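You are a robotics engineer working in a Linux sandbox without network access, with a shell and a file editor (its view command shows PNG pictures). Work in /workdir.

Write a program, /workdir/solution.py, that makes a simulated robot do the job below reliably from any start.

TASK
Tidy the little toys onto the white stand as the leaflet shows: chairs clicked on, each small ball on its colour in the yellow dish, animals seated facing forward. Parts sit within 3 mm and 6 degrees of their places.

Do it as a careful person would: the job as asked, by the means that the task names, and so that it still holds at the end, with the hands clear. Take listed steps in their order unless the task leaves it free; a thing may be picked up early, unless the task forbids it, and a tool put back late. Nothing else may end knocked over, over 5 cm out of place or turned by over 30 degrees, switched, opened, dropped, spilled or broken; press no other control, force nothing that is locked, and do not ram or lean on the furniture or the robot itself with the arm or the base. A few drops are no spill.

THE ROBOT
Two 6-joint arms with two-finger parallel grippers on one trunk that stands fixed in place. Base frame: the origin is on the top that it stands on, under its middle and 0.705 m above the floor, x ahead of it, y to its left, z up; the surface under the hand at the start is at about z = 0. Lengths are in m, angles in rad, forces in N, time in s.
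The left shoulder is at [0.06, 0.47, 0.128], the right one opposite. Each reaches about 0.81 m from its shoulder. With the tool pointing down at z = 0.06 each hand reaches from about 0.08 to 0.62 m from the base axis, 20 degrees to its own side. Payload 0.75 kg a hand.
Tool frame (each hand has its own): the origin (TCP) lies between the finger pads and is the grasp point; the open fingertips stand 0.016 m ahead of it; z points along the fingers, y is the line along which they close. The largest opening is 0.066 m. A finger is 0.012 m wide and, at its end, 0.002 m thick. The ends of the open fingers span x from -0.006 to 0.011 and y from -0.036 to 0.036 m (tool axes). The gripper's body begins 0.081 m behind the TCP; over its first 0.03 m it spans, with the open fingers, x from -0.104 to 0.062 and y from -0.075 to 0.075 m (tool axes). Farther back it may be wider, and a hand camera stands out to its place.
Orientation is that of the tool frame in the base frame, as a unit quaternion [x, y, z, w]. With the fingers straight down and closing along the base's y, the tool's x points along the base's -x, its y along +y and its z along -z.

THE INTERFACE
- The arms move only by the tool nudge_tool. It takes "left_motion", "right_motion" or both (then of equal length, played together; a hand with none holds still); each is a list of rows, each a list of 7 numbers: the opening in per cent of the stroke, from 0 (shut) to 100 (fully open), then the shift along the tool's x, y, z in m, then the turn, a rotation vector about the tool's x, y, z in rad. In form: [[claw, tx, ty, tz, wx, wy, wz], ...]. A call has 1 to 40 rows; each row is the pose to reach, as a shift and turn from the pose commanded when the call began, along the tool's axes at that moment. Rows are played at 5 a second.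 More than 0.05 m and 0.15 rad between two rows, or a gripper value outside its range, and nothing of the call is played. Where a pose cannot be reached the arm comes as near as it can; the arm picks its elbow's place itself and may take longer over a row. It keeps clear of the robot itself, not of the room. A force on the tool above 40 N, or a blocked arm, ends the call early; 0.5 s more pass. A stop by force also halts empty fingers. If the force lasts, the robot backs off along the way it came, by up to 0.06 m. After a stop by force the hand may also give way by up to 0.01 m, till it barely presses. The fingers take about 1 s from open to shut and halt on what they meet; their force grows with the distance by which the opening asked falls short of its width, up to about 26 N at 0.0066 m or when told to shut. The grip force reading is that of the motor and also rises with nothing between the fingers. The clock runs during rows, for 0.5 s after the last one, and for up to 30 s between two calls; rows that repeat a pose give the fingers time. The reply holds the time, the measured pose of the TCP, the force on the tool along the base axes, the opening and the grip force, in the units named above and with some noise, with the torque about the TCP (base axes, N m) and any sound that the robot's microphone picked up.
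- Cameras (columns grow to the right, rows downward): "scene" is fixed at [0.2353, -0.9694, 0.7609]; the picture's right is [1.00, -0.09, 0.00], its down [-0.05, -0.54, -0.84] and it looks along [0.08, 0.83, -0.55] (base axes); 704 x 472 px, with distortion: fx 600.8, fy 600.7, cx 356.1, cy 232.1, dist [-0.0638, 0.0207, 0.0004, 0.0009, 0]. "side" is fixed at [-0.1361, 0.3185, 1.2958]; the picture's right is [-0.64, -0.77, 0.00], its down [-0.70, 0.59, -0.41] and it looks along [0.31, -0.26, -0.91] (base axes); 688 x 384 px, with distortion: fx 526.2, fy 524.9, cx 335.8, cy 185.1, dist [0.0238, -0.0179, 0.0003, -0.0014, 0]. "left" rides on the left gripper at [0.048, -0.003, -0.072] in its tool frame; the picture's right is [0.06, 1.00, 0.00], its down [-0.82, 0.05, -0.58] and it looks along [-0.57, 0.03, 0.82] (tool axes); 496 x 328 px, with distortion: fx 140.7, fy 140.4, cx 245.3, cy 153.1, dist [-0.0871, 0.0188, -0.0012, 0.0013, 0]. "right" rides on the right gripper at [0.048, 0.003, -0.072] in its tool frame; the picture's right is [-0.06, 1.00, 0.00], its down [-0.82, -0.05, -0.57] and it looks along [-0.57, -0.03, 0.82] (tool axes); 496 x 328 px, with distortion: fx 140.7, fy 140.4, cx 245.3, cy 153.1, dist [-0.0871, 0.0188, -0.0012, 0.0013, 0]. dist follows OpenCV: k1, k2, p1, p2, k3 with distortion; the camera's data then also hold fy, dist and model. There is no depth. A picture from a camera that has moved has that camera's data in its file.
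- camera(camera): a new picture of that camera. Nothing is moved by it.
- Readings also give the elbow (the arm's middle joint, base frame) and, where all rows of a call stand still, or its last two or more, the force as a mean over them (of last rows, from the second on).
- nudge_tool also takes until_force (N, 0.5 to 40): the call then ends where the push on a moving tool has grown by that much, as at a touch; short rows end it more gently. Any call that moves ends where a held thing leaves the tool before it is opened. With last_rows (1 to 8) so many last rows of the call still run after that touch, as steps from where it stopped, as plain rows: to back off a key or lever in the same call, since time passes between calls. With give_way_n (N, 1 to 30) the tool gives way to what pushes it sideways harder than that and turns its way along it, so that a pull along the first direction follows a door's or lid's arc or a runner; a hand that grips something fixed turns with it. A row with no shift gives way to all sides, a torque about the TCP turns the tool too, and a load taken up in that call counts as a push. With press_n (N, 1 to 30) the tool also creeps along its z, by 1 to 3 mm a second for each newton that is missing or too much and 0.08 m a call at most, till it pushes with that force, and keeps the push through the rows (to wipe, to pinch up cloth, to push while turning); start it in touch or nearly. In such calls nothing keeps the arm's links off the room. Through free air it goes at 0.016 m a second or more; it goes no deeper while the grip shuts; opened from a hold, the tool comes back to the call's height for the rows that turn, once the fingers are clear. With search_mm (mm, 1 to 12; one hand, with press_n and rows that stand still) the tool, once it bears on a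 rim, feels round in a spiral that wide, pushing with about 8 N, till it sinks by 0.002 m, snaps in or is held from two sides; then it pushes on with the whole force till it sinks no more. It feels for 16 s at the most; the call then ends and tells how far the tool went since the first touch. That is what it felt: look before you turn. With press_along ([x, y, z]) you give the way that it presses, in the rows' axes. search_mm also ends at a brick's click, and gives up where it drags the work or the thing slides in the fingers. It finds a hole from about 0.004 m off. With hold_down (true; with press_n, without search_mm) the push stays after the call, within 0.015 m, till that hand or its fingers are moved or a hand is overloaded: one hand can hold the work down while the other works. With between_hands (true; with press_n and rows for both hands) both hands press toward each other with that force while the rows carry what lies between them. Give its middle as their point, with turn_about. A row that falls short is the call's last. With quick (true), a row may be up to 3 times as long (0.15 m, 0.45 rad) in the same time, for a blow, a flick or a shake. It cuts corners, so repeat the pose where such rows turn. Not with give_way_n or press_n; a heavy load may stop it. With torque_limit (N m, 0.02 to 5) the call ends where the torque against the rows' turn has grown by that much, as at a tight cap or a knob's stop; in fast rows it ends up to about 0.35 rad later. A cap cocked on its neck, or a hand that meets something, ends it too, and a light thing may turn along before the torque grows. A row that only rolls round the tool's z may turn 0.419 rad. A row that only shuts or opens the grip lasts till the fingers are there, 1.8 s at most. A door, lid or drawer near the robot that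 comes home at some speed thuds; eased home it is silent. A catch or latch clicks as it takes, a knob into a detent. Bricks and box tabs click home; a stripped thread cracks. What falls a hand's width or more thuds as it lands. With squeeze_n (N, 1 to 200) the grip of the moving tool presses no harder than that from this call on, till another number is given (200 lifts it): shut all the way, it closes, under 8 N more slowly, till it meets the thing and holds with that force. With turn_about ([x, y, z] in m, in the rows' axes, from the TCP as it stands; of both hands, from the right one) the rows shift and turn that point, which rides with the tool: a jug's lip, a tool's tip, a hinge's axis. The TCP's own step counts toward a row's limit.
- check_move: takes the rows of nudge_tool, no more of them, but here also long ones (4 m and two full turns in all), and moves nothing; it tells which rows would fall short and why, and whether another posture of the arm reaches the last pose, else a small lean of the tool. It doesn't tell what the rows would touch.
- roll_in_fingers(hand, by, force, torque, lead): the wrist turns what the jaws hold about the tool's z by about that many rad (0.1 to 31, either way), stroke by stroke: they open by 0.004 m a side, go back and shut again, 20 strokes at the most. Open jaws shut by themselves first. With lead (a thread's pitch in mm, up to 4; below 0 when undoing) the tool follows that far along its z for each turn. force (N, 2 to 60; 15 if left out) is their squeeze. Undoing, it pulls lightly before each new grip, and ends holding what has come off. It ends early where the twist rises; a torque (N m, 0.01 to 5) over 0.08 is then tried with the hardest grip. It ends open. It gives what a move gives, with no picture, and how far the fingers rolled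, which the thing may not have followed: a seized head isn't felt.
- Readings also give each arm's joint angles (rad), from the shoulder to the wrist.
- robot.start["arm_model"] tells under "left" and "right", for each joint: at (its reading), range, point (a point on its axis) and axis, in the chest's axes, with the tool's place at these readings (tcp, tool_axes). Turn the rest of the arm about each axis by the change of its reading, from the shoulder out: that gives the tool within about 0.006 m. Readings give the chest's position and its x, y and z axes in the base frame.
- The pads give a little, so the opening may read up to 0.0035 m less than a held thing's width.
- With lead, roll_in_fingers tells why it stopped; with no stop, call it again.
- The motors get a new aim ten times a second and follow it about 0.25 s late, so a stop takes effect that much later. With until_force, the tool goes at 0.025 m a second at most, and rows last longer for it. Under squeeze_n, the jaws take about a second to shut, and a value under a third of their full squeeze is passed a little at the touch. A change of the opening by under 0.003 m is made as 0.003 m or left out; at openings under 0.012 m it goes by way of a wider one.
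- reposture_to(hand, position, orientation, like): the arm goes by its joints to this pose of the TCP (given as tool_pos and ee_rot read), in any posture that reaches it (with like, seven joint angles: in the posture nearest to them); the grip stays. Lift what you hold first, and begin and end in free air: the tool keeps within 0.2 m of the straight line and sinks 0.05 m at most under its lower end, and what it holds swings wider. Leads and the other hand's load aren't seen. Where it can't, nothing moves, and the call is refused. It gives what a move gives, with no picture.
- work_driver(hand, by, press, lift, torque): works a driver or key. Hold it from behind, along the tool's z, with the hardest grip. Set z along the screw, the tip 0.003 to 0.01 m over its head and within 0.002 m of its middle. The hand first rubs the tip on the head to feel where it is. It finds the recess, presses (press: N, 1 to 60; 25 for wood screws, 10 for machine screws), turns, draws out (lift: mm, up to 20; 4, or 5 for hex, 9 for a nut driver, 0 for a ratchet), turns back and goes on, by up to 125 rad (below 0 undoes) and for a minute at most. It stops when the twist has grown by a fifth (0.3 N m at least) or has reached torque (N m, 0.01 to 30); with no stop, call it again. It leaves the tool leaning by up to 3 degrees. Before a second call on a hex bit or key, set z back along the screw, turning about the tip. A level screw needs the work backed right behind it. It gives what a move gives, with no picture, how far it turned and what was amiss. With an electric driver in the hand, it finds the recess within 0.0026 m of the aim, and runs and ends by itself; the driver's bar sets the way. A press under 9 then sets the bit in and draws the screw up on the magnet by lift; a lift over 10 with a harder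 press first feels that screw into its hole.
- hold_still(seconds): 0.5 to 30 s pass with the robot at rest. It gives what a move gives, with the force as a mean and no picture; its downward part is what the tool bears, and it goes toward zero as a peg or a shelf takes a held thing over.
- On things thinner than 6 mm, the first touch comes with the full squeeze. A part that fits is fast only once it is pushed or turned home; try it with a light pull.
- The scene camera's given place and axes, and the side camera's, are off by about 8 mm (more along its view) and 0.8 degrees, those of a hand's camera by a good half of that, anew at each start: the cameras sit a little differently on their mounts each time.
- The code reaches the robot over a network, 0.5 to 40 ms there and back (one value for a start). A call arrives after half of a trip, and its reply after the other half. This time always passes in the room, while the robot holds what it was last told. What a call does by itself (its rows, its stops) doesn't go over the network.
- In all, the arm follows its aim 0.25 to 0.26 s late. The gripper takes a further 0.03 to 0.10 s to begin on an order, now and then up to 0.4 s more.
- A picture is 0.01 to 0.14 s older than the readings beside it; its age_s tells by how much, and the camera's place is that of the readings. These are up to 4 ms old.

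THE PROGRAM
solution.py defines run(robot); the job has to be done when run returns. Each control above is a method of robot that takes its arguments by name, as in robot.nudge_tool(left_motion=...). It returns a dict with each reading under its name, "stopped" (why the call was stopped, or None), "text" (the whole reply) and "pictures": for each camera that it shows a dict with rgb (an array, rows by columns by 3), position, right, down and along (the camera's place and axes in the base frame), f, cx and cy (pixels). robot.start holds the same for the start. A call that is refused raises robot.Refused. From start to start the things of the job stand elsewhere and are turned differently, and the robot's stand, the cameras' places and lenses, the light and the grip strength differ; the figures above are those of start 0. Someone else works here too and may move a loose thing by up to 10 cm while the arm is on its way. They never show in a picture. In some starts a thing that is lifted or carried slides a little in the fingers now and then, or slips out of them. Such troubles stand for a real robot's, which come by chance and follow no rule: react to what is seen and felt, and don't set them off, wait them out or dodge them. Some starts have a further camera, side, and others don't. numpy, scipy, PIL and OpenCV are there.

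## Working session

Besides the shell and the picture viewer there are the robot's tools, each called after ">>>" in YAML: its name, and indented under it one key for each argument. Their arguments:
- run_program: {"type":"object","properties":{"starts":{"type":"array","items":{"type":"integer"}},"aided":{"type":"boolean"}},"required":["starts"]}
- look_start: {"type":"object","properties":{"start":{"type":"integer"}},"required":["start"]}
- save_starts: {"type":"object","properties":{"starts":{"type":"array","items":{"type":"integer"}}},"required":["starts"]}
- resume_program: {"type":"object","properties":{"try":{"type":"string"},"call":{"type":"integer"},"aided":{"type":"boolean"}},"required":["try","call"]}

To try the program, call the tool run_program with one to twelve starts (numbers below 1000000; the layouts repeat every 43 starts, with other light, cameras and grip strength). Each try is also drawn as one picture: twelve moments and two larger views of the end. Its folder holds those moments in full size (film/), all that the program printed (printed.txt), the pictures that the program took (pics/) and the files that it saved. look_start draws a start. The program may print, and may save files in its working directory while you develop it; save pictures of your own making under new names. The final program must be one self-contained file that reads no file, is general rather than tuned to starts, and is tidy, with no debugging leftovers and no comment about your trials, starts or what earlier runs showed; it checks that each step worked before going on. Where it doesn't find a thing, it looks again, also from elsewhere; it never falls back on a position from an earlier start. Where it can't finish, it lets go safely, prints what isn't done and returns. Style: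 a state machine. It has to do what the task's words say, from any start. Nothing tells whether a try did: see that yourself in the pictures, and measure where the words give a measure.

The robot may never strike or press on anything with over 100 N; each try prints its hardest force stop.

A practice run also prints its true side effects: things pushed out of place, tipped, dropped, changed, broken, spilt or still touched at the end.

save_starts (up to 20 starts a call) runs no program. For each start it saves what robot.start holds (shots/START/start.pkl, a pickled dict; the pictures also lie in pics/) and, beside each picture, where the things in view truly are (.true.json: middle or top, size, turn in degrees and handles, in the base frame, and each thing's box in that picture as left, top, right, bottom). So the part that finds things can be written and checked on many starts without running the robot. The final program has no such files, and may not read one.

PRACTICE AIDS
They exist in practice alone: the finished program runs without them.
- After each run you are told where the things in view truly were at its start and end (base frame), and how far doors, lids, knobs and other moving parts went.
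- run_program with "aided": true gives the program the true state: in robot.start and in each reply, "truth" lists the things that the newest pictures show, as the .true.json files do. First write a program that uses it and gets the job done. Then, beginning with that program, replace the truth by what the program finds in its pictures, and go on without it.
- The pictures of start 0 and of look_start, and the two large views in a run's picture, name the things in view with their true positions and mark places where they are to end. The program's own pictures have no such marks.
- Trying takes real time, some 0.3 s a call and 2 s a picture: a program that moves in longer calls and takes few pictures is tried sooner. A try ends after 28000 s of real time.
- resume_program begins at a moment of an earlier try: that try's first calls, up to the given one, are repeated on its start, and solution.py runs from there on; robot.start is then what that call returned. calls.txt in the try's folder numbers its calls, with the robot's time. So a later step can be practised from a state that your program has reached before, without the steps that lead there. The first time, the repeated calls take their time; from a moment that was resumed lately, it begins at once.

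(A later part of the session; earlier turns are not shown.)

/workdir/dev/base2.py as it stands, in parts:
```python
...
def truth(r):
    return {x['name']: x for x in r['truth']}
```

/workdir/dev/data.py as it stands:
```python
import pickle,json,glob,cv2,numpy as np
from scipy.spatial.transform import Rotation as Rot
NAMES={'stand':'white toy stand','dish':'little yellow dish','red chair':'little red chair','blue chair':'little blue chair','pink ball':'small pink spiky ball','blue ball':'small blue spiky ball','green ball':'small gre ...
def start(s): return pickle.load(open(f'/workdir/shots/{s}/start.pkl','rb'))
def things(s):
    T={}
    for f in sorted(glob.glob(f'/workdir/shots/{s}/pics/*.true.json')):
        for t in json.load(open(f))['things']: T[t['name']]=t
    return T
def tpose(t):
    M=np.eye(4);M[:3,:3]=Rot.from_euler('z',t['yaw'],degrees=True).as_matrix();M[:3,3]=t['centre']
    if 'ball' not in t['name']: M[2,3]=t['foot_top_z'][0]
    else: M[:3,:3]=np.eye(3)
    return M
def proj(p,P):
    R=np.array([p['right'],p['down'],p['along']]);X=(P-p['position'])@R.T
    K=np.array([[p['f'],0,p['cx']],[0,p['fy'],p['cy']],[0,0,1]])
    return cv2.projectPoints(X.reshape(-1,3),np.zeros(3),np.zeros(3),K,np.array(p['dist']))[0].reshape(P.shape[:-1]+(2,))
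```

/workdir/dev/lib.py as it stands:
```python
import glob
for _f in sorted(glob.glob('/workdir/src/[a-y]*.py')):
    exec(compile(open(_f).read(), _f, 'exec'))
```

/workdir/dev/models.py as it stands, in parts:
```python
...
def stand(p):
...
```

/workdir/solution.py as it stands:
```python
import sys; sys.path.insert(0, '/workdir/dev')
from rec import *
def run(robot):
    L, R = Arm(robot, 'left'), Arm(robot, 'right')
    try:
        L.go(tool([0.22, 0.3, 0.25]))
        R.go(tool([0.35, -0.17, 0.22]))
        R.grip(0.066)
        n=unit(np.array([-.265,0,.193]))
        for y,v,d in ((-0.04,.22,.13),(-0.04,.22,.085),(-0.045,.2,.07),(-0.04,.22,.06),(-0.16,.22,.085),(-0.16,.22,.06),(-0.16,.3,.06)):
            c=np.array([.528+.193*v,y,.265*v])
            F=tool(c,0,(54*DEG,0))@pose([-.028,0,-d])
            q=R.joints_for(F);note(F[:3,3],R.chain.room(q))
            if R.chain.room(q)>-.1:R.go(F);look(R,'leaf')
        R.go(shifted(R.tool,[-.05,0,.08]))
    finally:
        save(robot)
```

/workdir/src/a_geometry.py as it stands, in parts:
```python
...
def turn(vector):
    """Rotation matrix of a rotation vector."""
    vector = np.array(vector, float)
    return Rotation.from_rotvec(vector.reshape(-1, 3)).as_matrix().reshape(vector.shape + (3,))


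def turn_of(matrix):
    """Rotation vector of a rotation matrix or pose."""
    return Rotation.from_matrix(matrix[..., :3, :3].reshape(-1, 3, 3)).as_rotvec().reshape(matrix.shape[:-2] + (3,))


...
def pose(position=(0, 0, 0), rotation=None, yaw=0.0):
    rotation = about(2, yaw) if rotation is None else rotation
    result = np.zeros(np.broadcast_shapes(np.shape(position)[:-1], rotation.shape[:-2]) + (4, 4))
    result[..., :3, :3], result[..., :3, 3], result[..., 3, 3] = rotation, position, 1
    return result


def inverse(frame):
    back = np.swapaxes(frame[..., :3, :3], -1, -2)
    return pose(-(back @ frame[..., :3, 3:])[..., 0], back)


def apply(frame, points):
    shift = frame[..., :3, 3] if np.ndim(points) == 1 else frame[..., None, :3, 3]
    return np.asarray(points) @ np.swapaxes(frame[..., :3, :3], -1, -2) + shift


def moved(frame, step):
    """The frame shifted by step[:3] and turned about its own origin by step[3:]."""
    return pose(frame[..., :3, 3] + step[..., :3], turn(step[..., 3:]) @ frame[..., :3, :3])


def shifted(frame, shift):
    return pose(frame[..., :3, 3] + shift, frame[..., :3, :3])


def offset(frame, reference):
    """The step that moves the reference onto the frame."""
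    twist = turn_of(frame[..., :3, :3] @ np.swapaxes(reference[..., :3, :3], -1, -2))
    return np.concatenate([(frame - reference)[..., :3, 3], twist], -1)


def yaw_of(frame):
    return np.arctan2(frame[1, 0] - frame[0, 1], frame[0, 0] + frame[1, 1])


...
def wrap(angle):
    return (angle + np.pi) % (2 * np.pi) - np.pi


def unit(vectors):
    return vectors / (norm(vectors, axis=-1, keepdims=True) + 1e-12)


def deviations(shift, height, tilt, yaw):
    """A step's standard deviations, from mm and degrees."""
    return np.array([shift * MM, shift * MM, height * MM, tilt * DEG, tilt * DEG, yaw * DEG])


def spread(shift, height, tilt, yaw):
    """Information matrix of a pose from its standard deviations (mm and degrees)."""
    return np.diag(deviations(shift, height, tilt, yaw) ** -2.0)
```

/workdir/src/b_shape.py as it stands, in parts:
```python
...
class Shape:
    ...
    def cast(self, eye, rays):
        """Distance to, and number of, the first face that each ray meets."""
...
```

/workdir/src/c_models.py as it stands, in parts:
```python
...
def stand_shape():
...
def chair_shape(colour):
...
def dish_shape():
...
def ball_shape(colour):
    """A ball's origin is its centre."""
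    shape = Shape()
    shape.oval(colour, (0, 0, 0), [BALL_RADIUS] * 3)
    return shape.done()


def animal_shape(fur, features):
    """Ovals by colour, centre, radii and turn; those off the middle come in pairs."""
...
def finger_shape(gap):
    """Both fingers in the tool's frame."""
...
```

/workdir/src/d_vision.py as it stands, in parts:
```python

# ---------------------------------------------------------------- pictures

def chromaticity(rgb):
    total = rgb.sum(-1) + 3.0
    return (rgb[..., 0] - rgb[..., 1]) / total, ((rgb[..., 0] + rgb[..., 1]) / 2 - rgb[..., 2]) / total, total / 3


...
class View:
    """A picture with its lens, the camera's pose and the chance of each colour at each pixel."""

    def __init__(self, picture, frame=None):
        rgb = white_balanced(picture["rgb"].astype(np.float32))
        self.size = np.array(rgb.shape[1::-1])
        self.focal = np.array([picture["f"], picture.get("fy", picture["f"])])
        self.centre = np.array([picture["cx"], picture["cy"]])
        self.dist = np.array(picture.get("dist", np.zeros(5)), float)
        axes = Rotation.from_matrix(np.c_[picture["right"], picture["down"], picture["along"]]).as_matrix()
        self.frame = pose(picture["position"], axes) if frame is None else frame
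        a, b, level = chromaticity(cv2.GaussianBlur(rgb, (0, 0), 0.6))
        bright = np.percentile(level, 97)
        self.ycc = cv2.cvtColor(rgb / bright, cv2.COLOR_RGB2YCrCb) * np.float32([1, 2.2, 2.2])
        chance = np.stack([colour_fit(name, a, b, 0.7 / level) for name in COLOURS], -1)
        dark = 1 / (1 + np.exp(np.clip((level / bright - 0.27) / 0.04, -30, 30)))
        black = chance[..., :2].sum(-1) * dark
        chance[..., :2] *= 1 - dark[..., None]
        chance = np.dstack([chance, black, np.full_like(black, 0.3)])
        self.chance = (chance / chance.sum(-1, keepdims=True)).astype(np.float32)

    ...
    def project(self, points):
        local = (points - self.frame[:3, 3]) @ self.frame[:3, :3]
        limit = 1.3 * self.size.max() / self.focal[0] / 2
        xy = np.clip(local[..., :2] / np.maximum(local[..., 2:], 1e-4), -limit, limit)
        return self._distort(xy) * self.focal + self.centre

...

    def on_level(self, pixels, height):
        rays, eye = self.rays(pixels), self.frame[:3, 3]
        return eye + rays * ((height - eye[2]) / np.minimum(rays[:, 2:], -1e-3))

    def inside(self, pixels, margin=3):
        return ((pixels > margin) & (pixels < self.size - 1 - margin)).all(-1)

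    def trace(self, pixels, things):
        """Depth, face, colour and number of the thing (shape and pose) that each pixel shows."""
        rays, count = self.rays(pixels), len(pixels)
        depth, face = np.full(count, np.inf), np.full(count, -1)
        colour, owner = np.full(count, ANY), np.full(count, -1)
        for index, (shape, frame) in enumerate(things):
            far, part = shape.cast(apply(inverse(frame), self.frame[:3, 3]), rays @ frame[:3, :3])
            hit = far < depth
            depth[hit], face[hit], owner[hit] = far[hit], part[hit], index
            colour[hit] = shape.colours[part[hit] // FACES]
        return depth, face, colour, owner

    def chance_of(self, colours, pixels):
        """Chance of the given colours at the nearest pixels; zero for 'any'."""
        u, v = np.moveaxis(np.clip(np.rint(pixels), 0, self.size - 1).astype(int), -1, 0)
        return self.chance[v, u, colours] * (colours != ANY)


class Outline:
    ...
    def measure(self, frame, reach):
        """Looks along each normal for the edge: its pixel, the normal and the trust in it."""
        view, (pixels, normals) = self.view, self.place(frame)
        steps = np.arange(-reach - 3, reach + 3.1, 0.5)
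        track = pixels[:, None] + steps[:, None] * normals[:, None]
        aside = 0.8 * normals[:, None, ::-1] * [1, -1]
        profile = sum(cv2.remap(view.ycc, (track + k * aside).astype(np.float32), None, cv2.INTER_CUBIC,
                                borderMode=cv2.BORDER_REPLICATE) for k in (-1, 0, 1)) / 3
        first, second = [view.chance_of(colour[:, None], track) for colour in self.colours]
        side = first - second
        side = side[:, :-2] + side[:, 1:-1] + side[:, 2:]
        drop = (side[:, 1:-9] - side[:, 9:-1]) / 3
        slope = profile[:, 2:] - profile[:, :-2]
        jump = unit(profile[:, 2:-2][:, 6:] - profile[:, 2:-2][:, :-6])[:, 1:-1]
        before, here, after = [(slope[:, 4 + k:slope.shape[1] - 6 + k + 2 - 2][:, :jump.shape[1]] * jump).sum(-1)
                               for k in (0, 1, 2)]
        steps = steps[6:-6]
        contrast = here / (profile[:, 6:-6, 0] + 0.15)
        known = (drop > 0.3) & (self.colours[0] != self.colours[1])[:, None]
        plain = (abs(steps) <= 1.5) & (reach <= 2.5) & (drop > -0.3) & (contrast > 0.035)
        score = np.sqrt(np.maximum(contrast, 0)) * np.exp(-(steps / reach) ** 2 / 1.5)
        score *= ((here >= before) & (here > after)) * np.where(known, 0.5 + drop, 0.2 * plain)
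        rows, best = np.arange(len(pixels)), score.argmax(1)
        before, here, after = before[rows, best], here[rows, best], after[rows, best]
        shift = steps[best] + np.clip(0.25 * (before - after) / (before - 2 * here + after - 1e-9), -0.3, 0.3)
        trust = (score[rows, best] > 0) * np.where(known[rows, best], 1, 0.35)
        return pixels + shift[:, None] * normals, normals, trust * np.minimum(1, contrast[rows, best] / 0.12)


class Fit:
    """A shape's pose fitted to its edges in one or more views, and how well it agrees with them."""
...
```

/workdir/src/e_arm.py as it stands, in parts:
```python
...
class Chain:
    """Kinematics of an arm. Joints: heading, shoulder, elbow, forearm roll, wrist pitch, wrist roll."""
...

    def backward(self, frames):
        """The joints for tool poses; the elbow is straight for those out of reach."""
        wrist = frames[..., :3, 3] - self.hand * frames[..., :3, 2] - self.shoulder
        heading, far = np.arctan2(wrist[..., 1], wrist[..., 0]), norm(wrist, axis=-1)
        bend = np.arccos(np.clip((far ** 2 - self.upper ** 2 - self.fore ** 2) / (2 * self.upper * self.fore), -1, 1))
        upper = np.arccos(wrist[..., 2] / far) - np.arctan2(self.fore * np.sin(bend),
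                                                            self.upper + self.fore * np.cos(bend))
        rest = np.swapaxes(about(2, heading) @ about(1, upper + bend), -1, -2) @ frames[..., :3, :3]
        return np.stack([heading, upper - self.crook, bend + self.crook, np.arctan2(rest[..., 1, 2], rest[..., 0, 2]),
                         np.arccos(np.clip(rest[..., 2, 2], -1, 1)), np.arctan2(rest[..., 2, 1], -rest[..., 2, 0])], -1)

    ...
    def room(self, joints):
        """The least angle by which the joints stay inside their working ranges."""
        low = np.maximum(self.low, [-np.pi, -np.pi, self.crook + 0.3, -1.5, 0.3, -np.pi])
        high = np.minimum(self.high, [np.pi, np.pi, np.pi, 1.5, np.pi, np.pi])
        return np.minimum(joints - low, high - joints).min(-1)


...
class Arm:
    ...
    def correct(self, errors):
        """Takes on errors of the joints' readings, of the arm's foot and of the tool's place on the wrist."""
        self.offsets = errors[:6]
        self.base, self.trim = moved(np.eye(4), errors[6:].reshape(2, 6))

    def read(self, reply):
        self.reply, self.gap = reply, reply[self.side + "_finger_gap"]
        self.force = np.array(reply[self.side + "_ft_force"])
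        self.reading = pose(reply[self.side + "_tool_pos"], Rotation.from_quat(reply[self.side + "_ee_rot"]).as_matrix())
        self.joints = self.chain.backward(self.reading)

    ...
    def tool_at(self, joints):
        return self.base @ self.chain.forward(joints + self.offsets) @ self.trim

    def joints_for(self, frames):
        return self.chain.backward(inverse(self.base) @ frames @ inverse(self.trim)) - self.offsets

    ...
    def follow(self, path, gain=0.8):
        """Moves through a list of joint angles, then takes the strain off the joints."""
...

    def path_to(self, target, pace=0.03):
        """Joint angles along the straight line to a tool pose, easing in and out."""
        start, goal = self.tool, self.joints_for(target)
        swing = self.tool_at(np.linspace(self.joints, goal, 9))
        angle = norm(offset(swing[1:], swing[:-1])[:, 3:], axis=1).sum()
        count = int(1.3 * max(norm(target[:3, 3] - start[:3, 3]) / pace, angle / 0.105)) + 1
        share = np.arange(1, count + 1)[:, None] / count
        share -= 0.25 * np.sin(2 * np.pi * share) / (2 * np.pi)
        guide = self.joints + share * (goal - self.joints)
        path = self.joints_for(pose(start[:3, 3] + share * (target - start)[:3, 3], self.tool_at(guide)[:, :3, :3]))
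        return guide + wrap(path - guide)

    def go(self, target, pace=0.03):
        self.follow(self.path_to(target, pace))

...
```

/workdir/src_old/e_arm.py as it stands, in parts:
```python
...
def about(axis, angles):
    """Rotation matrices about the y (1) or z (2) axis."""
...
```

View /workdir/v/a.png

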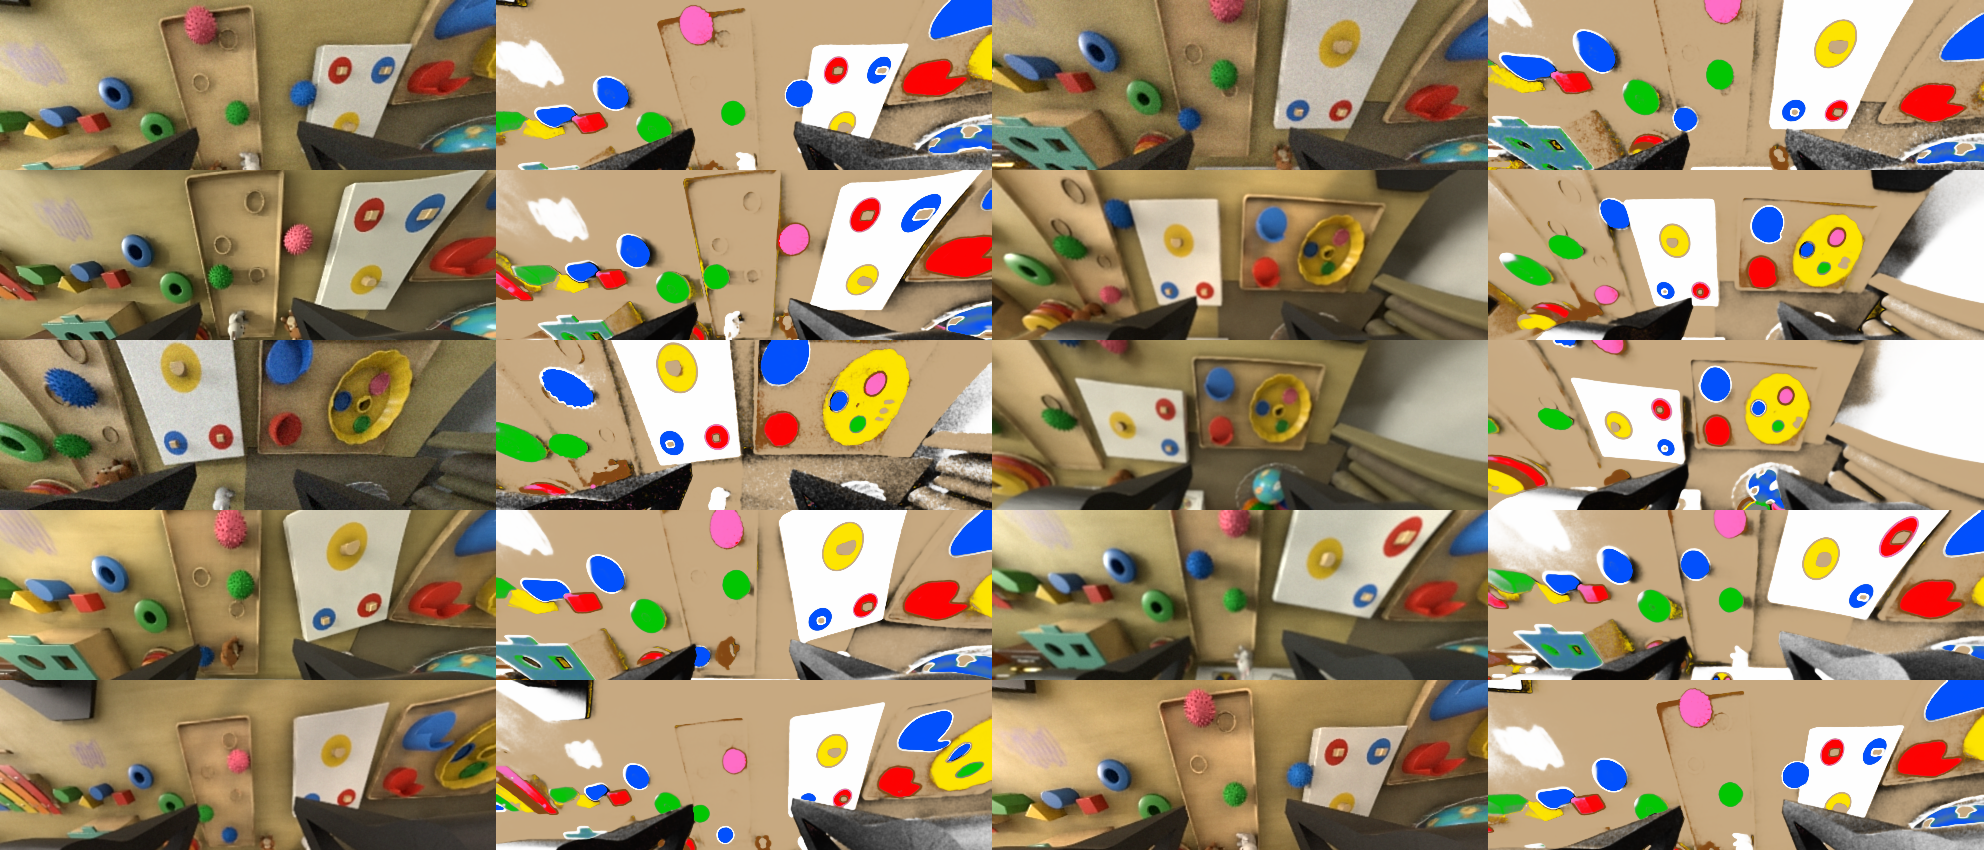

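```bash
cd /workdir; python - <<'E'
s=open('/workdir/src/d_vision.py').read()
s=s.replace('''    def __init__(self, picture, frame=None):
        rgb = white_balanced''','''    def __init__(self, picture):
        rgb = white_balanced''')
s=s.replace('''        self.frame = pose(picture["position"], axes) if frame is None else frame
''','''        self.frame = pose(picture["position"], axes)
        self.riders = []  # what rides with the camera: shapes and their poses in its frame
''')
s=s.replace('''    def on_level(self, pixels, height):
        rays, eye = self.rays(pixels), self.frame[:3, 3]
        return eye + rays * ((height - eye[2]) / np.minimum(rays[:, 2:], -1e-3))

''','')
s=s.replace('''        for index, (shape, frame) in enumerate(things):
''','''        for index, (shape, frame) in enumerate([*things, *[(shape, self.frame @ at) for shape, at in self.riders]]):
''')
s=s.replace('''    def chance_of(self, colours, pixels):
        """Chance of the given colours at the nearest pixels; zero for 'any'."""
        u, v = np.moveaxis(np.clip(np.rint(pixels), 0, self.size - 1).astype(int), -1, 0)
        return self.chance[v, u, colours] * (colours != ANY)
''','''    def depths(self, things):
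        """A coarse picture of the distance to the things and the hand, their outlines a little widened."""
        columns, rows = np.meshgrid(*[np.arange(1, size, 3) for size in self.size])
        depth = np.minimum(self.trace(np.c_[columns.ravel(), rows.ravel()], things)[0], FAR).reshape(rows.shape)
        depth[rows > 0.65 * self.size[1]] = 0
        return cv2.resize(cv2.erode(depth, np.ones((3, 3))), tuple(self.size), interpolation=cv2.INTER_NEAREST)

    def nearest(self, pixels):
        """Rows and columns of the nearest pixels."""
        return tuple(np.moveaxis(np.clip(np.rint(pixels), 0, self.size - 1).astype(int), -1, 0)[::-1])

    def chance_of(self, colours, pixels):
        """Chance of the given colours at the nearest pixels; zero for 'any'."""
        return self.chance[(*self.nearest(pixels), colours)] * (colours != ANY)

    def shows(self, point):
        """Whether the point is in the picture and not behind the hand."""
        pixel = self.project(point[None])
        return bool(self.inside(pixel, 6)[0] and pixel[0, 1] < 0.6 * self.size[1] and self.trace(pixel, [])[3][0] < 0)
''')
s=s.replace('''def chromaticity(rgb):''','''FAR = 9.0


def chromaticity(rgb):''').replace("pictures\n\nFAR","pictures\n\nFAR")
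s=s.replace("slope[:, 4 + k:slope.shape[1] - 6 + k + 2 - 2][:, :jump.shape[1]]","slope[:, 4 + k:4 + k + jump.shape[1]]")
s=s.replace("""[(slope[:, 4 + k:4 + k + jump.shape[1]] * jump).sum(-1)
                               for k in (0, 1, 2)]""","[(slope[:, k:k + jump.shape[1]] * jump).sum(-1) for k in (4, 5, 6)]")
open('/workdir/src/d_vision.py','w').write(s)
E
cat > src/d_zsearch.py <<'E'


# ---------------------------------------------------------------- finding things

class Grid:
    """Cells over the table top, as far as the arms reach."""

    def __init__(self, pitch):
        self.pitch, self.corner = pitch, np.array([-0.12, -0.64])
        self.shape = (int(0.84 / pitch), int(1.28 / pitch))
        self.xy = np.stack(np.indices(self.shape), -1) * pitch + self.corner

    def points(self, height):
        return np.dstack([self.xy, np.full(self.shape, height)]).reshape(-1, 3)

    def cells(self, points):
        index = np.clip(np.rint((points[..., :2] - self.corner) / self.pitch), 0, np.subtract(self.shape, 1))
        return tuple(np.moveaxis(index.astype(int), -1, 0))

    def disc(self, radius):
        return cv2.getStructuringElement(cv2.MORPH_ELLIPSE, (2 * round(radius / self.pitch) + 1,) * 2)


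COARSE, FINE = Grid(5 * MM), Grid(2.5 * MM)


def patches_of(part, views, others, count):
    """Where the views agree on a patch of the part's colour and size, the likeliest first."""
    points, seen, hits = COARSE.points(part.resting + part.patch[2]), 0, 0
    for view in views:
        pixels = view.project(points)
        unexplained = view.inside(pixels) * (view.depths(others)[view.nearest(pixels)] == FAR)
        weight = unexplained * (1 - view.chance_of(BLACK, pixels)) / ((points - view.frame[:3, 3]) ** 2).sum(1)
        seen, hits = seen + weight, hits + weight * view.chance_of(part.colour, pixels)
    share = (hits / (seen + 0.5)).reshape(COARSE.shape)
    inner, outer = COARSE.disc(part.width), COARSE.disc(2 * part.width)
    score = cv2.filter2D(share, -1, inner / inner.sum()) - 0.6 * cv2.filter2D(share, -1, outer / outer.sum())
    peaks = np.flatnonzero((score == cv2.dilate(score, inner)) & (score > 0.12))
    return points[peaks[np.argsort(-score.ravel()[peaks])][:count]]


class Surroundings:
    """The pixels around a place in several views, to tell how well a shape's colours agree with them."""

    def __init__(self, views, centre, radius, others):
        self.samples = []
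        across = np.stack(np.meshgrid(*[np.linspace(-1, 1, 40)] * 2), -1).reshape(-1, 2)
        across = radius * across[norm(across, axis=1) <= 1]
        for view in views:
            sight = unit(centre - view.frame[:3, 3])
            first = unit(np.cross(sight, view.frame[:3, 1]))
            pixels = view.project(centre + across @ [first, np.cross(sight, first)])
            pixels = pixels[view.inside(pixels)]
            depth, _, colour, _ = view.trace(pixels, others)
            self.samples.append((view.frame[:3, 3], view.rays(pixels), depth, colour, view.chance[view.nearest(pixels)]))

    def agreement(self, part, frame):
        """Overlap of the expected and the seen colours, from 0 to 1."""
        common, total = 0.0, 10.0
        for eye, rays, other_depth, other_colour, chance in self.samples:
            depth, face = part.shape.cast(apply(inverse(frame), eye), rays @ frame[:3, :3])
            own, colour = depth < other_depth, part.shape.colours[face // FACES]
            expected = chance[np.arange(len(rays)), colour]
            common += np.where(colour >= BLACK, 1 - chance[:, part.colour] / 2, expected)[own].sum()
            total += own.sum() + chance[~own & (other_colour != part.colour), part.colour].sum()
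        return common / total


def best_fit(part, views, others, starts, prior, tries=3, reaches=(6, 4, 2.5, 2)):
    """Of the poses around one place, the one that explains the views best once fitted; with its score."""
    centre = apply(starts, part.shape.middle).mean(0)
    around = Surroundings(views, centre, 1.25 * part.shape.radius + 5 * MM, others)
    fits = []
    for index in np.argsort([-around.agreement(part, start) for start in starts])[:tries]:
        fits.append(Fit(views, part.shape, starts[index], prior, others, reaches))
        fits[-1].score = around.agreement(part, fits[-1].frame) * np.sqrt(fits[-1].support)
    return max(fits, key=lambda fit: fit.score)


def search(part, views, others, prior, places=4, reaches=(6, 4, 2.5, 2)):
    """The best fit of the part anywhere in the views, or None."""
    fits = []
    for place in patches_of(part, views, others, places):
        near = sorted([view for view in views if view.shows(place)], key=lambda view: norm(view.frame[:3, 3] - place))
        if near:
            starts = pose(place, yaw=part.yaws) @ pose(-part.patch)
            fits.append(best_fit(part, near[:4], others, starts, prior, 3, reaches))
    return max(fits, key=lambda fit: fit.score, default=None)
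E
cat > src/f_hand.py <<'E'


DOWN = np.diag([-1.0, 1.0, -1.0])


def hand_balls(opening):
    """Balls (centre and radius, in the tool's frame) that cover the hand."""
    tips = np.array([(8.6, 0, 16.5), (8.6, 2, 16.5), (-1.4, 0, 16.5), (-1.4, 2, 16.5)])
    roots = np.array([(26, 4, -44), (24, 27, -39), (-28, 7, -56), (-28, 25, -56)])
    finger = np.linspace(tips, roots, 7).reshape(-1, 3) + (0, opening / MM / 2, 0)
    body = [(0, y, -111, 30) for y in (-45, -15, 15, 45)] + [(48, 0, -86, 18), (45, 0, -112, 20), (-45, 0, -120, 25),
                                                           (-80, 0, -116, 28), (0, 0, -150, 42), (0, 0, -200, 45)]
    return np.vstack([np.c_[np.vstack([finger, finger * (1, -1, 1)]), np.zeros(2 * len(finger))], body]) * MM


class Hand(Arm):
    """An arm with the camera on its gripper."""

    def __init__(self, robot, side):
        super().__init__(robot, side)
        view, fingers = View(robot.start["pictures"][side]), finger_shape(self.gap)
        self.stated = view.frame = inverse(self.reading) @ view.frame
        fits = [Fit([view], fingers, pose(9 * MM * (np.array(shift) - 1)), spread(5, 5, 0.3, 0.3),
                    reaches=(14, 10, 6, 4, 2.5, 2), expected=np.eye(4)) for shift in np.ndindex(3, 3, 3)]
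        self.mount = inverse(max(fits, key=lambda fit: fit.count).frame) @ self.stated

    def view_of(self, reply):
        view = View(reply["pictures"][self.side])
        view.hand, view.joints = self, self.chain.backward(view.frame @ inverse(self.stated))
        view.riders.append((finger_shape(self.gap), inverse(self.mount)))
        return self.placed(view)

    def placed(self, view):
        view.tool = self.tool_at(view.joints)
        view.frame = view.tool @ self.mount
        return view

    def look(self):
        return self.view_of(self.robot.camera(camera=self.side))

    def viewpoints(self, point, ranges, leans):
        """Tool poses, all around, from which the camera sees the point clear of the fingers."""
        bearing, lean, yaw, far = [values.ravel() for values in np.meshgrid(
            np.arange(12) * 30 * DEG, np.multiply(leans, DEG), np.arange(12) * 30 * DEG, ranges)]
        rotation = about(2, bearing) @ about(1, lean) @ about(2, yaw - bearing) @ DOWN
        return pose(point, rotation) @ pose(-self.mount[:3, 3] - far[:, None] * unit(UP - 0.12 * AHEAD))


class Calibration:
    """Estimates the errors of both arms, with the stand's place, from sightings of the stand."""

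    DEVIATIONS = np.r_[np.array([0.5, 0.5, 0.5, 5, 5, 5]) * DEG, deviations(3, 3, 0.2, 0.6), deviations(1.2, 1.2, 0.3, 0.1)]

    def __init__(self, hands):
        self.hands, self.sightings = hands, {hand: [] for hand in hands}
        self.stand, self.misses = None, np.zeros(0)

    def add(self, view, fit):
        doubt = 0.3 * np.linalg.inv(fit.information + spread(30, 30, 10, 10)) + np.diag(deviations(0.15, 0.15, 0.07, 0.07) ** 2)
        self.sightings[view.hand].append((view.joints, inverse(view.tool) @ fit.frame, np.linalg.inv(np.linalg.cholesky(doubt))))
        if self.stand is None:
            self.stand = pose(fit.frame[:3, 3] * (1, 1, 0), yaw=yaw_of(fit.frame))
            self.unknowns = np.r_[np.zeros(36), self.stand[:2, 3] / MM, yaw_of(fit.frame) / DEG]

    def _residuals(self, unknowns):
        self.stand, misses = pose((*unknowns[36:38] * MM, 0), yaw=unknowns[38] * DEG), []
        for hand, errors in zip(self.hands, unknowns[:36].reshape(2, 18)):
            hand.correct(errors * self.DEVIATIONS)
            if self.sightings[hand]:
                joints, seen, weights = map(np.array, zip(*self.sightings[hand]))
                misses.append((weights @ offset(hand.tool_at(joints) @ seen, self.stand)[..., None])[..., 0])
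        self.misses = np.vstack(misses)
        return np.r_[self.misses.ravel(), unknowns[:36]]

    def solve(self):
        self.unknowns = least_squares(self._residuals, self.unknowns, loss="soft_l1", f_scale=2, max_nfev=40).x
        self._residuals(self.unknowns)
E
cat > src/g_terrain.py <<'E'


# ---------------------------------------------------------------- keeping clear

class Terrain:
    """Everything on the table as columns, with the distance to them from any point above."""

    LEVEL, TOP = 4 * MM, 0.26

    def __init__(self, heights, things=()):
        heights = heights.copy()
        for shape, frame in things:
            middle = apply(frame, shape.middle)
            near = norm(FINE.xy - middle[:2], axis=-1) < shape.radius
            eye = middle * (1, 1, 0) + FAR * UP
            rays = unit(np.c_[FINE.xy[near], np.full(near.sum(), middle[2])] - eye)
            depth, _ = shape.cast(apply(inverse(frame), eye), rays @ frame[:3, :3])
            heights[near] = np.maximum(heights[near], FAR + depth * rays[:, 2])
        self.heights, layers = heights, [np.zeros(FINE.shape, np.float32)]
        for level in np.arange(self.LEVEL, self.TOP, self.LEVEL):
            aside = cv2.distanceTransform((heights < level).astype(np.uint8), cv2.DIST_L2, 5)
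            layers.append(np.minimum(np.maximum(np.minimum(aside, 200) - 0.5, 0) * FINE.pitch, layers[-1] + self.LEVEL))
        self.layers = np.array(layers, np.float32)

    def distance(self, points):
        level = np.clip(points[..., 2] / self.LEVEL, 0, len(self.layers) - 1).astype(int)
        cells = FINE.cells(points)
        return np.minimum(self.layers[(level, *cells)] + np.maximum(points[..., 2] - self.TOP, 0) + self.LEVEL / 2,
                          points[..., 2] - self.heights[cells])

    def clearance(self, frames, balls):
        """The least distance of the balls that ride with each of the frames."""
        return (self.distance(apply(frames, balls[:, :3])) - balls[:, 3]).min(-1)


def route(hand, goal, terrain, balls, margin=20 * MM):
    """Joint angles up, across and down to the goal pose, at the least height that keeps the margin."""
    start, best = hand.tool, (-np.inf, None)
    for level in min(start[2, 3], goal[2, 3]) + np.arange(0, 0.3, 0.015):
        rise, fall = [hand.joints_for(shifted(end, np.linspace(0, max(level - end[2, 3], 0), 8)[:, None] * UP), 0.35)
                      for end in (start, goal)]
        across = np.linspace(rise[-1], fall[-1], 40)
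        path = np.vstack([hand.joints, rise[1:], across, fall[:0:-1], hand.joints_for(goal)])
        clear = terrain.clearance(hand.tool_at(path), balls)
        spare = min(clear[8:48].min() - margin, clear.min() - min(clear[0], clear[-1], margin) + 2 * MM)
        if spare > 0:
            return path
        best = max(best, (spare, path), key=lambda entry: entry[0])
    return best[1]
E
python - <<'E'
s=open('/workdir/src/e_arm.py').read()
s=s.replace('''    def backward(self, frames):
        """The joints for tool poses; the elbow is straight for those out of reach."""''','''    def backward(self, frames, least_bend=0.0):
        """The joints for tool poses; the elbow keeps its least bend for those out of reach."""''')
s=s.replace('''        upper = np.arccos(wrist[..., 2] / far)''','''        bend = np.maximum(bend, least_bend)
        upper = np.arccos(wrist[..., 2] / far)''')
s=s.replace('''    def joints_for(self, frames):
        return self.chain.backward(inverse(self.base) @ frames @ inverse(self.trim)) - self.offsets''','''    def joints_for(self, frames, least_bend=0.0):
        return self.chain.backward(inverse(self.base) @ frames @ inverse(self.trim), least_bend) - self.offsets''')
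s=s.replace('''    def go(self, target, pace=0.03):''','''    def paced(self, path, pace=0.03):
        """The path in even rows, easing in and out."""
        steps = offset(self.tool_at(path[1:]), self.tool_at(path[:-1]))
        rows = np.r_[0, np.cumsum(np.maximum(norm(steps[:, :3], axis=1) / pace, norm(steps[:, 3:], axis=1) / 0.105) + 1e-9)]
        count = int(1.3 * rows[-1]) + 1
        share = np.arange(1, count + 1) / count
        share -= 0.25 * np.sin(2 * np.pi * share) / (2 * np.pi)
        return np.array([np.interp(share * rows[-1], rows, joint) for joint in path.T]).T

    def go(self, target, pace=0.03):''')
a=s.index('    def path_to');b=s.index('    def paced')
s=s[:a]+s[b:]
s=s.replace("        self.follow(self.path_to(target, pace))",'''        """Moves along the straight line to a tool pose nearby."""
        line = moved(self.tool, np.linspace(0, 1, 9)[:, None] * offset(target, self.tool))
        self.follow(self.paced(np.unwrap(self.joints_for(line), axis=0), pace))''')
open('/workdir/src/e_arm.py','w').write(s)
E
python - <<'E'
import sys;sys.path.insert(0,'/workdir/dev')
from lib import *
import data
st=data.start(0);C=Chain(st,'left');print(C.upper,C.fore,C.hand,C.crook,C.low,C.high)
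E
```

```text
0.3058843245411572 0.29997576568783024 0.19981641574205058 0.1959562735154527 [-3.05433 -1.81514  0.03491 -3.05433 -1.8326  -3.05433] [3.05433 1.22173 3.10669 3.05433 2.19911 3.05433]
```

```bash
cd /workdir; python - <<'E'
s=open('/workdir/src/e_arm.py').read()
s=s.replace("return self.chain.backward(inverse(self.base) @ frames @ inverse(self.trim), least_bend) - self.offsets","return wrap(self.chain.backward(inverse(self.base) @ frames @ inverse(self.trim), least_bend) - self.offsets)")
s=s.replace("self.paced(np.unwrap(self.joints_for(line), axis=0), pace)","self.paced(self.joints_for(line), pace)")
open('/workdir/src/e_arm.py','w').write(s)
E
cat > src/h_parts.py <<'E'


# ---------------------------------------------------------------- the parts

class Part:
    """A thing to be found by a patch of its colour (centre and radius in mm), and its place on the stand."""

    def __init__(self, name, shape, colour, patch, width, resting=3.0, turns=12, seat=(0, 0, 0)):
        self.name, self.shape, self.colour = name, shape, COLOUR[colour]
        self.patch, self.width, self.resting = np.array(patch) * MM, width * MM, resting * MM
        self.yaws = np.arange(turns) * 2 * np.pi / turns
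        self.seat = pose(np.array(seat) * MM)
        self.frame = None


def make_stand():
    return Part("stand", stand_shape(), "yellow", (*DISH_PEG, STAND_TOP), 30, 0, 36)


def make_parts():
    parts = [Part(colour + " chair", chair_shape(colour), colour, (0, 0, 25), 28, seat=(*CHAIR_PEGS[colour], STAND_TOP))
             for colour in ("blue", "red")]
    parts.append(Part("dish", dish_shape(), "yellow", (0, 0, 10), 60, 3, 24, seat=(*DISH_PEG, STAND_TOP)))
    parts += [Part(colour + " ball", ball_shape(colour), colour, (0, 0, 0), 22, 27, 1,
                   seat=(*np.add(DISH_PEG, at), STAND_TOP + 28)) for colour, at in CUPS.items()]
    for name, fur, features, chair in (("rabbit", "white", RABBIT, "blue"), ("bear", "brown", BEAR, "red")):
        parts.append(Part(name, animal_shape(fur, features), fur, (0, 3, 35), 20,
                          seat=(*np.add(CHAIR_PEGS[chair], (0, -3.75)), STAND_TOP + SEAT_TOP)))
    return parts
E
cat > dev/rec.py <<'E'
"""Recording proxy of the robot and helpers for experiments."""
import sys,pickle,time;sys.path.insert(0,'/workdir/dev')
from lib import *
np.set_printoptions(precision=1,suppress=True,linewidth=190)
U=np.array([MM,MM,MM,DEG,DEG,DEG])
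OUT=open('notes.txt','w')
def note(*a):print(*a,file=OUT,flush=True)
class Rec:
    def __init__(s,robot):s.r=robot;s.start=robot.start;s.Refused=robot.Refused;s.log=[];s.truth={};s.seen(robot.start)
    def seen(s,r):s.truth.update({x['name']:x for x in r.get('truth',[])})
    def __getattr__(s,n):
        def f(**k):
            r=getattr(s.r,n)(**k);s.log.append((n,k,r));s.seen(r);return r
        return f
    def save(s):pickle.dump(dict(log=s.log,start=s.start),open('log.pkl','wb'))
def tool(p,yaw=0.,lean=(0,0)):return pose(p,turn([lean[1],-lean[0],0])@turn([0,0,yaw])@DOWN)
E
cat > dev/e6.py <<'E'
import sys; sys.path.insert(0, '/workdir/dev')
from rec import *
W=np.array([3,3,3,1.5,1.5,.5])
def travel(hand,goal,terrain):
    hand.follow(hand.paced(route(hand,goal,terrain,hand_balls(hand.opening)),.04))
def choose(hand,point,earlier,ranges,leans,terrain):
    frames=hand.viewpoints(point,ranges,leans);joints=hand.joints_for(frames)
    ok=(hand.chain.room(joints)>.08)&(terrain.clearance(frames,hand_balls(hand.opening))>25*MM)
    nov=np.min([norm((joints-v.joints)*W,axis=1) for v in earlier],0) if earlier else 0
    return frames[np.argmax(nov-.3*norm((joints-hand.joints)*W,axis=1)-99*~ok)]
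def sight(cal,stand,view):
    fit=search(stand,[view],[],spread(20,15,6,10),3,(12,8,5,3,2))
    if fit is None:note('none');return
    note(view.hand.side,'score %.2f sup %.2f n %d'%(fit.score,fit.support,fit.count),offset(fit.frame,cal.stand)/U if cal.stand is not None else '')
    if fit.score>.5:cal.add(view,fit);cal.solve()
def run(robot):
    robot=Rec(robot)
    try:
        t=time.time()
        L,R=H=Hand(robot,'left'),Hand(robot,'right');cal=Calibration(H);stand=make_stand()
        ter=Terrain(np.full(FINE.shape,.14))
        for h in H:sight(cal,stand,h.view_of(robot.start))
        park=lambda h:travel(h,tool(h.chain.shoulder*(1,.9,0)+(.17,0,.25)),ter)
        park(R)
        for h,ys in((L,(.1,.33)),(R,(-.15,))):
            V=[]
            for k in range(5):
                travel(h,choose(h,apply(cal.stand,(0,0,.027)),V,(.26,.3),(0,18,35),ter),ter);V.append(h.look());sight(cal,stand,V[-1])
            for j,y in enumerate(ys):
                for x in (.44,.29,.14)[::1-2*(j%2)]:
                    F=h.viewpoints(np.array([x,y,.02]),(.29,),(0,10,20,30));q=h.joints_for(F)
                    cost=norm(turn_of(F[:,:3,:3]@DOWN),axis=1)+99*(h.chain.room(q)<.08)+99*(ter.clearance(F,hand_balls(h.opening))<25*MM)
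                    travel(h,F[cost.argmin()],ter);h.look()
            park(h)
        note('misses',norm(cal.misses,axis=1));note((cal.unknowns[:36].reshape(2,18)).round(1),cal.unknowns[36:],time.time()-t)
    finally:robot.save()
E
cp dev/e6.py solution.py
cat > t.py <<'E'
import sys,time;sys.path.insert(0,'dev')
from lib import *
import data
np.set_printoptions(precision=1,suppress=True,linewidth=190)
U=np.array([MM,MM,MM,DEG,DEG,DEG])
class Rb:pass
stand=make_stand()
for s in range(0,46,2):
    r=Rb();r.start=data.start(s);T=data.tpose(data.things(s)['white toy stand']);o=[]
    for side in('left','right'):
        h=Hand(r,side);t=time.time();f=search(stand,[h.view_of(r.start)],[],spread(20,15,6,10),3,(12,8,5,3,2))
        o.append('%.2f %.2f %4d %-40s'%(f.score,f.support,f.count,offset(f.frame,T)/U) if f else 'none'+' '*51)
    print(s,*o,'%.1f'%(time.time()-t))
E
python t.py
```

```text
0 0.81 0.76  175 [ -79.2  -10.4    0.5   -1.8    0.5 -178.4] 0.74 0.68  165 [-64.7  13.3   9.1   0.4  -5.8 175.1]    0.3
2 0.88 0.95  294 [ -1.9 -10.3  -0.9  -1.7  -0.3  -1.1]    0.72 0.72  150 [-57.9  13.2 -10.9  -0.6   0.7 178.3]    0.5
4 0.91 0.95  336 [-5.3  5.5 -1.1  0.2  2.3  1.4]          0.74 0.66  129 [ -88.8   -3.    -9.8   -0.3   -1.1 -175.4] 0.4
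6 0.90 0.94  258 [ 8.8  0.2 -1.4 -0.  -1.   2.3]          0.92 0.98  355 [-24.1   4.3   1.    1.3   2.3   4.2]    0.5
8 0.89 0.97  285 [22.2 35.6 -7.   4.5 -1.7  7.1]          0.80 0.82   92 [  57.4   17.6   -2.9    3.     1.2 -173.7] 0.3
10 0.92 0.97  376 [-9.5 -4.  -2.3 -0.9 -1.1 -9.4]          0.89 0.95  313 [-4.2  1.7  0.1  0.8  0.9 -0.7]          0.4
12 0.92 0.98  299 [ 1.8 -4.8 -0.4 -0.2 -1.  -2.2]          0.86 0.91  228 [ 3.4 12.7  6.3  1.8  0.3 -2.6]          0.5
14 0.91 0.98  376 [ 14.6  16.3 -10.5   2.7  -2.8  -3.3]    0.64 0.50   91 [-82.2  23.3  27.9   6.4 -11.7 173.7]    0.5
16 0.91 0.98  409 [ 2.  10.8 -6.6  1.7 -0.6 -1.6]          0.87 0.92  320 [ -3.5 -10.7 -11.   -1.4   0.6   0.4]    0.4
18 0.91 0.98  407 [ 2.7  6.6 -3.6  1.   0.2  2.5]          0.77 0.69  147 [-88.7 -12.3  -3.8   5.8  -1.1 179.5]    0.5
20 0.91 0.98  415 [10.6 14.1 -2.8  2.9 -1.7 -0.2]          0.89 0.97  340 [ 1.1  2.2  1.7  0.8  1.  -1.4]          0.5
22 0.70 0.65  134 [ -70.   -15.4    0.    -1.9   -2.4 -178.4] 0.79 0.72  159 [-81.7   4.9   7.2   6.   -2.7 175.6]    0.4
24 0.91 0.98  374 [ 6.1  5.7 -5.3  0.9 -1.4 -1.8]          0.74 0.68  142 [ -98.5   15.6    7.8   -4.1    4.  -176.7] 0.4
26 0.75 0.68  139 [-94.  -17.2  12.7   4.9   7.1 178.6]    0.71 0.63  119 [ -75.     1.3   -8.4    1.     0.7 -177.6] 0.3
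28 0.92 0.98  442 [-8.8 -1.6  1.  -0.9  1.2 -2.7]          0.92 0.98  425 [ 8.2  6.8 -1.1  1.1 -0.6 -3.2]          0.5
30 0.79 0.75  188 [ -71.1   -6.5   -3.4    2.8   -2.4 -179.3] 0.78 0.72  160 [-62.1  19.7  -4.3  -1.9  -1.7 177.6]    0.4
32 0.90 0.98  429 [-19.8  -4.1  -0.2  -2.2   4.1  -1. ]    0.13 0.35   28 [-71.4 129.8   3.3   1.8  -3.1 100.9]    0.4
34 0.07 0.29   54 [-114.   258.7    7.9    5.    10.5   99.2] 0.89 0.97  335 [ 3.6  0.1  0.   0.5  0.7 -2.2]          0.4
36 0.90 0.94  347 [-13.6   1.3   1.1  -0.7   2.7  -0.7]    0.91 0.99  399 [19.  10.  -1.9  0.8 -1.5 -5. ]          0.4
38 0.91 0.98  412 [ 2.3 -7.4 -2.2 -1.1 -1.4 -1.6]          0.89 0.92  316 [-5.2 15.2  9.4  3.3  2.3 -3.4]          0.4
40 0.91 0.97  365 [ 9.4 -1.8 -6.   0.8 -4.5 -5.6]          0.88 0.94  274 [-24.1   5.7   4.4   2.    3.3   1.7]    0.4
42 0.89 0.96  283 [17.   0.1 -1.6  0.8 -3.8  1.9]          0.89 0.96  173 [ 8.4 -1.6 -1.3 -0.1 -0.7 -1. ]          0.4
44 0.91 0.98  391 [-14.    7.7  -4.   -0.    3.8   2.3]    0.70 0.78   64 [  92.1   -7.7  -15.4    3.5   -4.2 -174.2] 0.3
```

```bash
cd /workdir; python - <<'E'
s=open('/workdir/src/d_zsearch.py').read()
a=s.index('class Surroundings');b=s.index('def best_fit')
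s=s[:a]+'''class Surroundings:
    """The pixels around a place in several views, to tell how well a part's colours agree with them."""

    def __init__(self, part, views, centre, radius, others):
        self.part, self.samples = part, []
        across = np.stack(np.meshgrid(*[np.linspace(-1, 1, 44)] * 2), -1).reshape(-1, 2)
        across = radius * across[norm(across, axis=1) <= 1]
        telling = np.setdiff1d(part.shape.colours, [COLOUR["wood"], BLACK, ANY])
        for view in views:
            sight = unit(centre - view.frame[:3, 3])
            first = unit(np.cross(sight, view.frame[:3, 1]))
            pixels = view.project(centre + across @ [first, np.cross(sight, first)])
            pixels = pixels[view.inside(pixels) & (pixels[:, 1] < 0.65 * view.size[1])]
            depth, _, colour, _ = view.trace(pixels, others)
            chance = view.chance[view.nearest(pixels)]
            stray = (chance[:, telling] * (colour[:, None] != telling)).sum(1) * (colour != BLACK)
            self.samples.append((view.frame[:3, 3], view.rays(pixels), depth, chance, stray))

    def agreement(self, frame):
        """Overlap of the expected and the seen colours, from 0 to 1."""
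        shape, common, total = self.part.shape, 0.0, 10.0
        for eye, rays, other_depth, chance, stray in self.samples:
            depth, face = shape.cast(apply(inverse(frame), eye), rays @ frame[:3, :3])
            own, colour = depth < other_depth, shape.colours[face // FACES]
            expected = chance[np.arange(len(rays)), colour]
            common += np.where(colour >= BLACK, 1 - chance[:, self.part.colour] / 2, expected)[own].sum()
            total += own.sum() + stray[~own].sum()
        return common / total


'''+s[b:]
s=s.replace('''    centre = apply(starts, part.shape.middle).mean(0)
    around = Surroundings(views, centre, 1.25 * part.shape.radius + 5 * MM, others)''','''    middles = apply(starts, part.shape.middle)
    radius = norm(middles - middles.mean(0), axis=1).max() + 1.15 * part.shape.radius + 5 * MM
    around = Surroundings(part, views, middles.mean(0), radius, others)''')
s=s.replace("around.agreement(part, ","around.agreement(")
open('/workdir/src/d_zsearch.py','w').write(s)
E
python t.py | awk '{print substr($0,1,125)}'
```

```text
0 0.83 0.97  351 [-5.2  5.9 -1.5  0.   1.7  1.5]          0.84 0.97  356 [11.  20.2 10.8  3.5  0.2 -5. ]          0.4
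2 0.74 0.95  292 [ -1.9 -10.3  -0.9  -1.7  -0.3  -1.1]    0.73 0.95  305 [17.3 -1.5 -8.3 -0.8 -0.9 -2.4]          0.5
4 0.78 0.95  336 [-5.3  5.4 -1.1  0.2  2.4  1.4]          0.80 0.97  331 [-12.9 -11.2  -8.3  -1.1  -0.1   4.5]    0.5
6 0.62 0.94  258 [ 8.8  0.2 -1.4 -0.  -1.   2.3]          0.77 0.98  355 [-24.1   4.3   1.    1.3   2.3   4.2]    0.5
8 0.60 0.97  285 [22.2 35.6 -7.   4.5 -1.7  7.1]          0.79 0.92  296 [-20.6   9.7  -1.7  -0.   -2.    6.3]    0.4
10 0.75 0.97  377 [-9.5 -4.  -2.3 -1.  -1.1 -9.4]          0.80 0.95  313 [-4.2  1.6  0.1  0.8  0.9 -0.7]          0.4
12 0.73 0.98  299 [ 1.8 -4.8 -0.4 -0.2 -1.  -2.2]          0.73 0.91  228 [ 3.4 12.7  6.3  1.8  0.3 -2.6]          0.6
14 0.83 0.98  376 [ 14.6  16.3 -10.5   2.7  -2.8  -3.3]    0.88 0.96  317 [-6.9 30.9 26.7  6.6  4.3 -4.8]          0.6
16 0.64 0.98  409 [ 2.  10.8 -6.6  1.7 -0.6 -1.6]          0.65 0.93  322 [ -3.5 -10.7 -11.   -1.4   0.6   0.4]    0.4
18 0.88 0.98  407 [ 2.7  6.6 -3.6  1.   0.2  2.5]          0.84 0.93  282 [-12.8  -6.1  -5.5  -0.    3.3  -0.6]    0.5
20 0.82 0.98  415 [10.6 14.1 -2.8  2.9 -1.7 -0.2]          0.79 0.97  340 [ 1.1  2.2  1.7  0.8  1.  -1.4]          0.5
22 0.85 0.97  334 [ 6.3 -8.1 -0.1 -1.1  0.4  2.1]          0.82 0.96  322 [-5.6  2.6  3.1  1.5  3.7 -4.4]          0.5
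24 0.75 0.98  374 [ 6.1  5.7 -5.3  0.9 -1.4 -1.8]          0.74 0.95  331 [-22.8   3.8   6.8   2.    2.4   3. ]    0.5
26 0.80 0.95  303 [-17.9 -17.    9.3  -4.3   2.9  -0.9]    0.84 0.96  320 [ 1.4  4.6 -5.7  0.3 -1.6  1.8]          0.4
28 0.88 0.98  442 [-8.9 -1.6  1.  -0.9  1.2 -2.7]          0.83 0.98  425 [ 8.2  6.8 -1.1  1.1 -0.6 -3.2]          0.5
30 0.79 0.97  372 [  4.5 -12.3  -1.2  -1.6  -1.5   0.6]    0.82 0.97  312 [13.6  8.6 -1.1  0.7 -1.9 -3. ]          0.5
32 0.61 0.98  429 [-19.8  -4.1  -0.2  -2.2   4.1  -1. ]    0.09 0.35   28 [-71.4 129.8   3.3   1.8  -3.1 100.9]    0.4
34 0.07 0.29   54 [-114.   258.7    7.9    5.    10.5   99.2] 0.66 0.97  336 [ 3.6  0.1  0.   0.5  0.7 -2.2]          0.5
36 0.67 0.94  347 [-13.6   1.3   1.1  -0.7   2.7  -0.7]    0.82 0.99  399 [19.  10.  -1.9  0.8 -1.5 -5. ]          0.5
38 0.82 0.98  412 [ 2.3 -7.4 -2.2 -1.1 -1.4 -1.6]          0.78 0.92  317 [-5.2 15.3  9.4  3.3  2.3 -3.4]          0.5
40 0.78 0.97  365 [ 9.4 -1.8 -6.   0.8 -4.5 -5.6]          0.81 0.94  275 [-24.    5.7   4.4   2.    3.3   1.7]    0.5
42 0.66 0.96  283 [17.   0.1 -1.6  0.8 -3.8  1.9]          0.63 0.96  173 [ 8.4 -1.6 -1.3 -0.1 -0.7 -1. ]          0.4
44 0.61 0.98  391 [-14.    7.7  -4.   -0.    3.8   2.3]    0.61 0.95  282 [ 15.5 -12.5 -14.9  -3.8  -4.8   2.9]    0.4
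```

```bash
cd /workdir; sed -i 's/if fit.score>.5:/if fit.support>.8 and fit.count>120 and fit.score>.4:/' dev/e6.py; cp dev/e6.py solution.py
```

```text
(no output)
```

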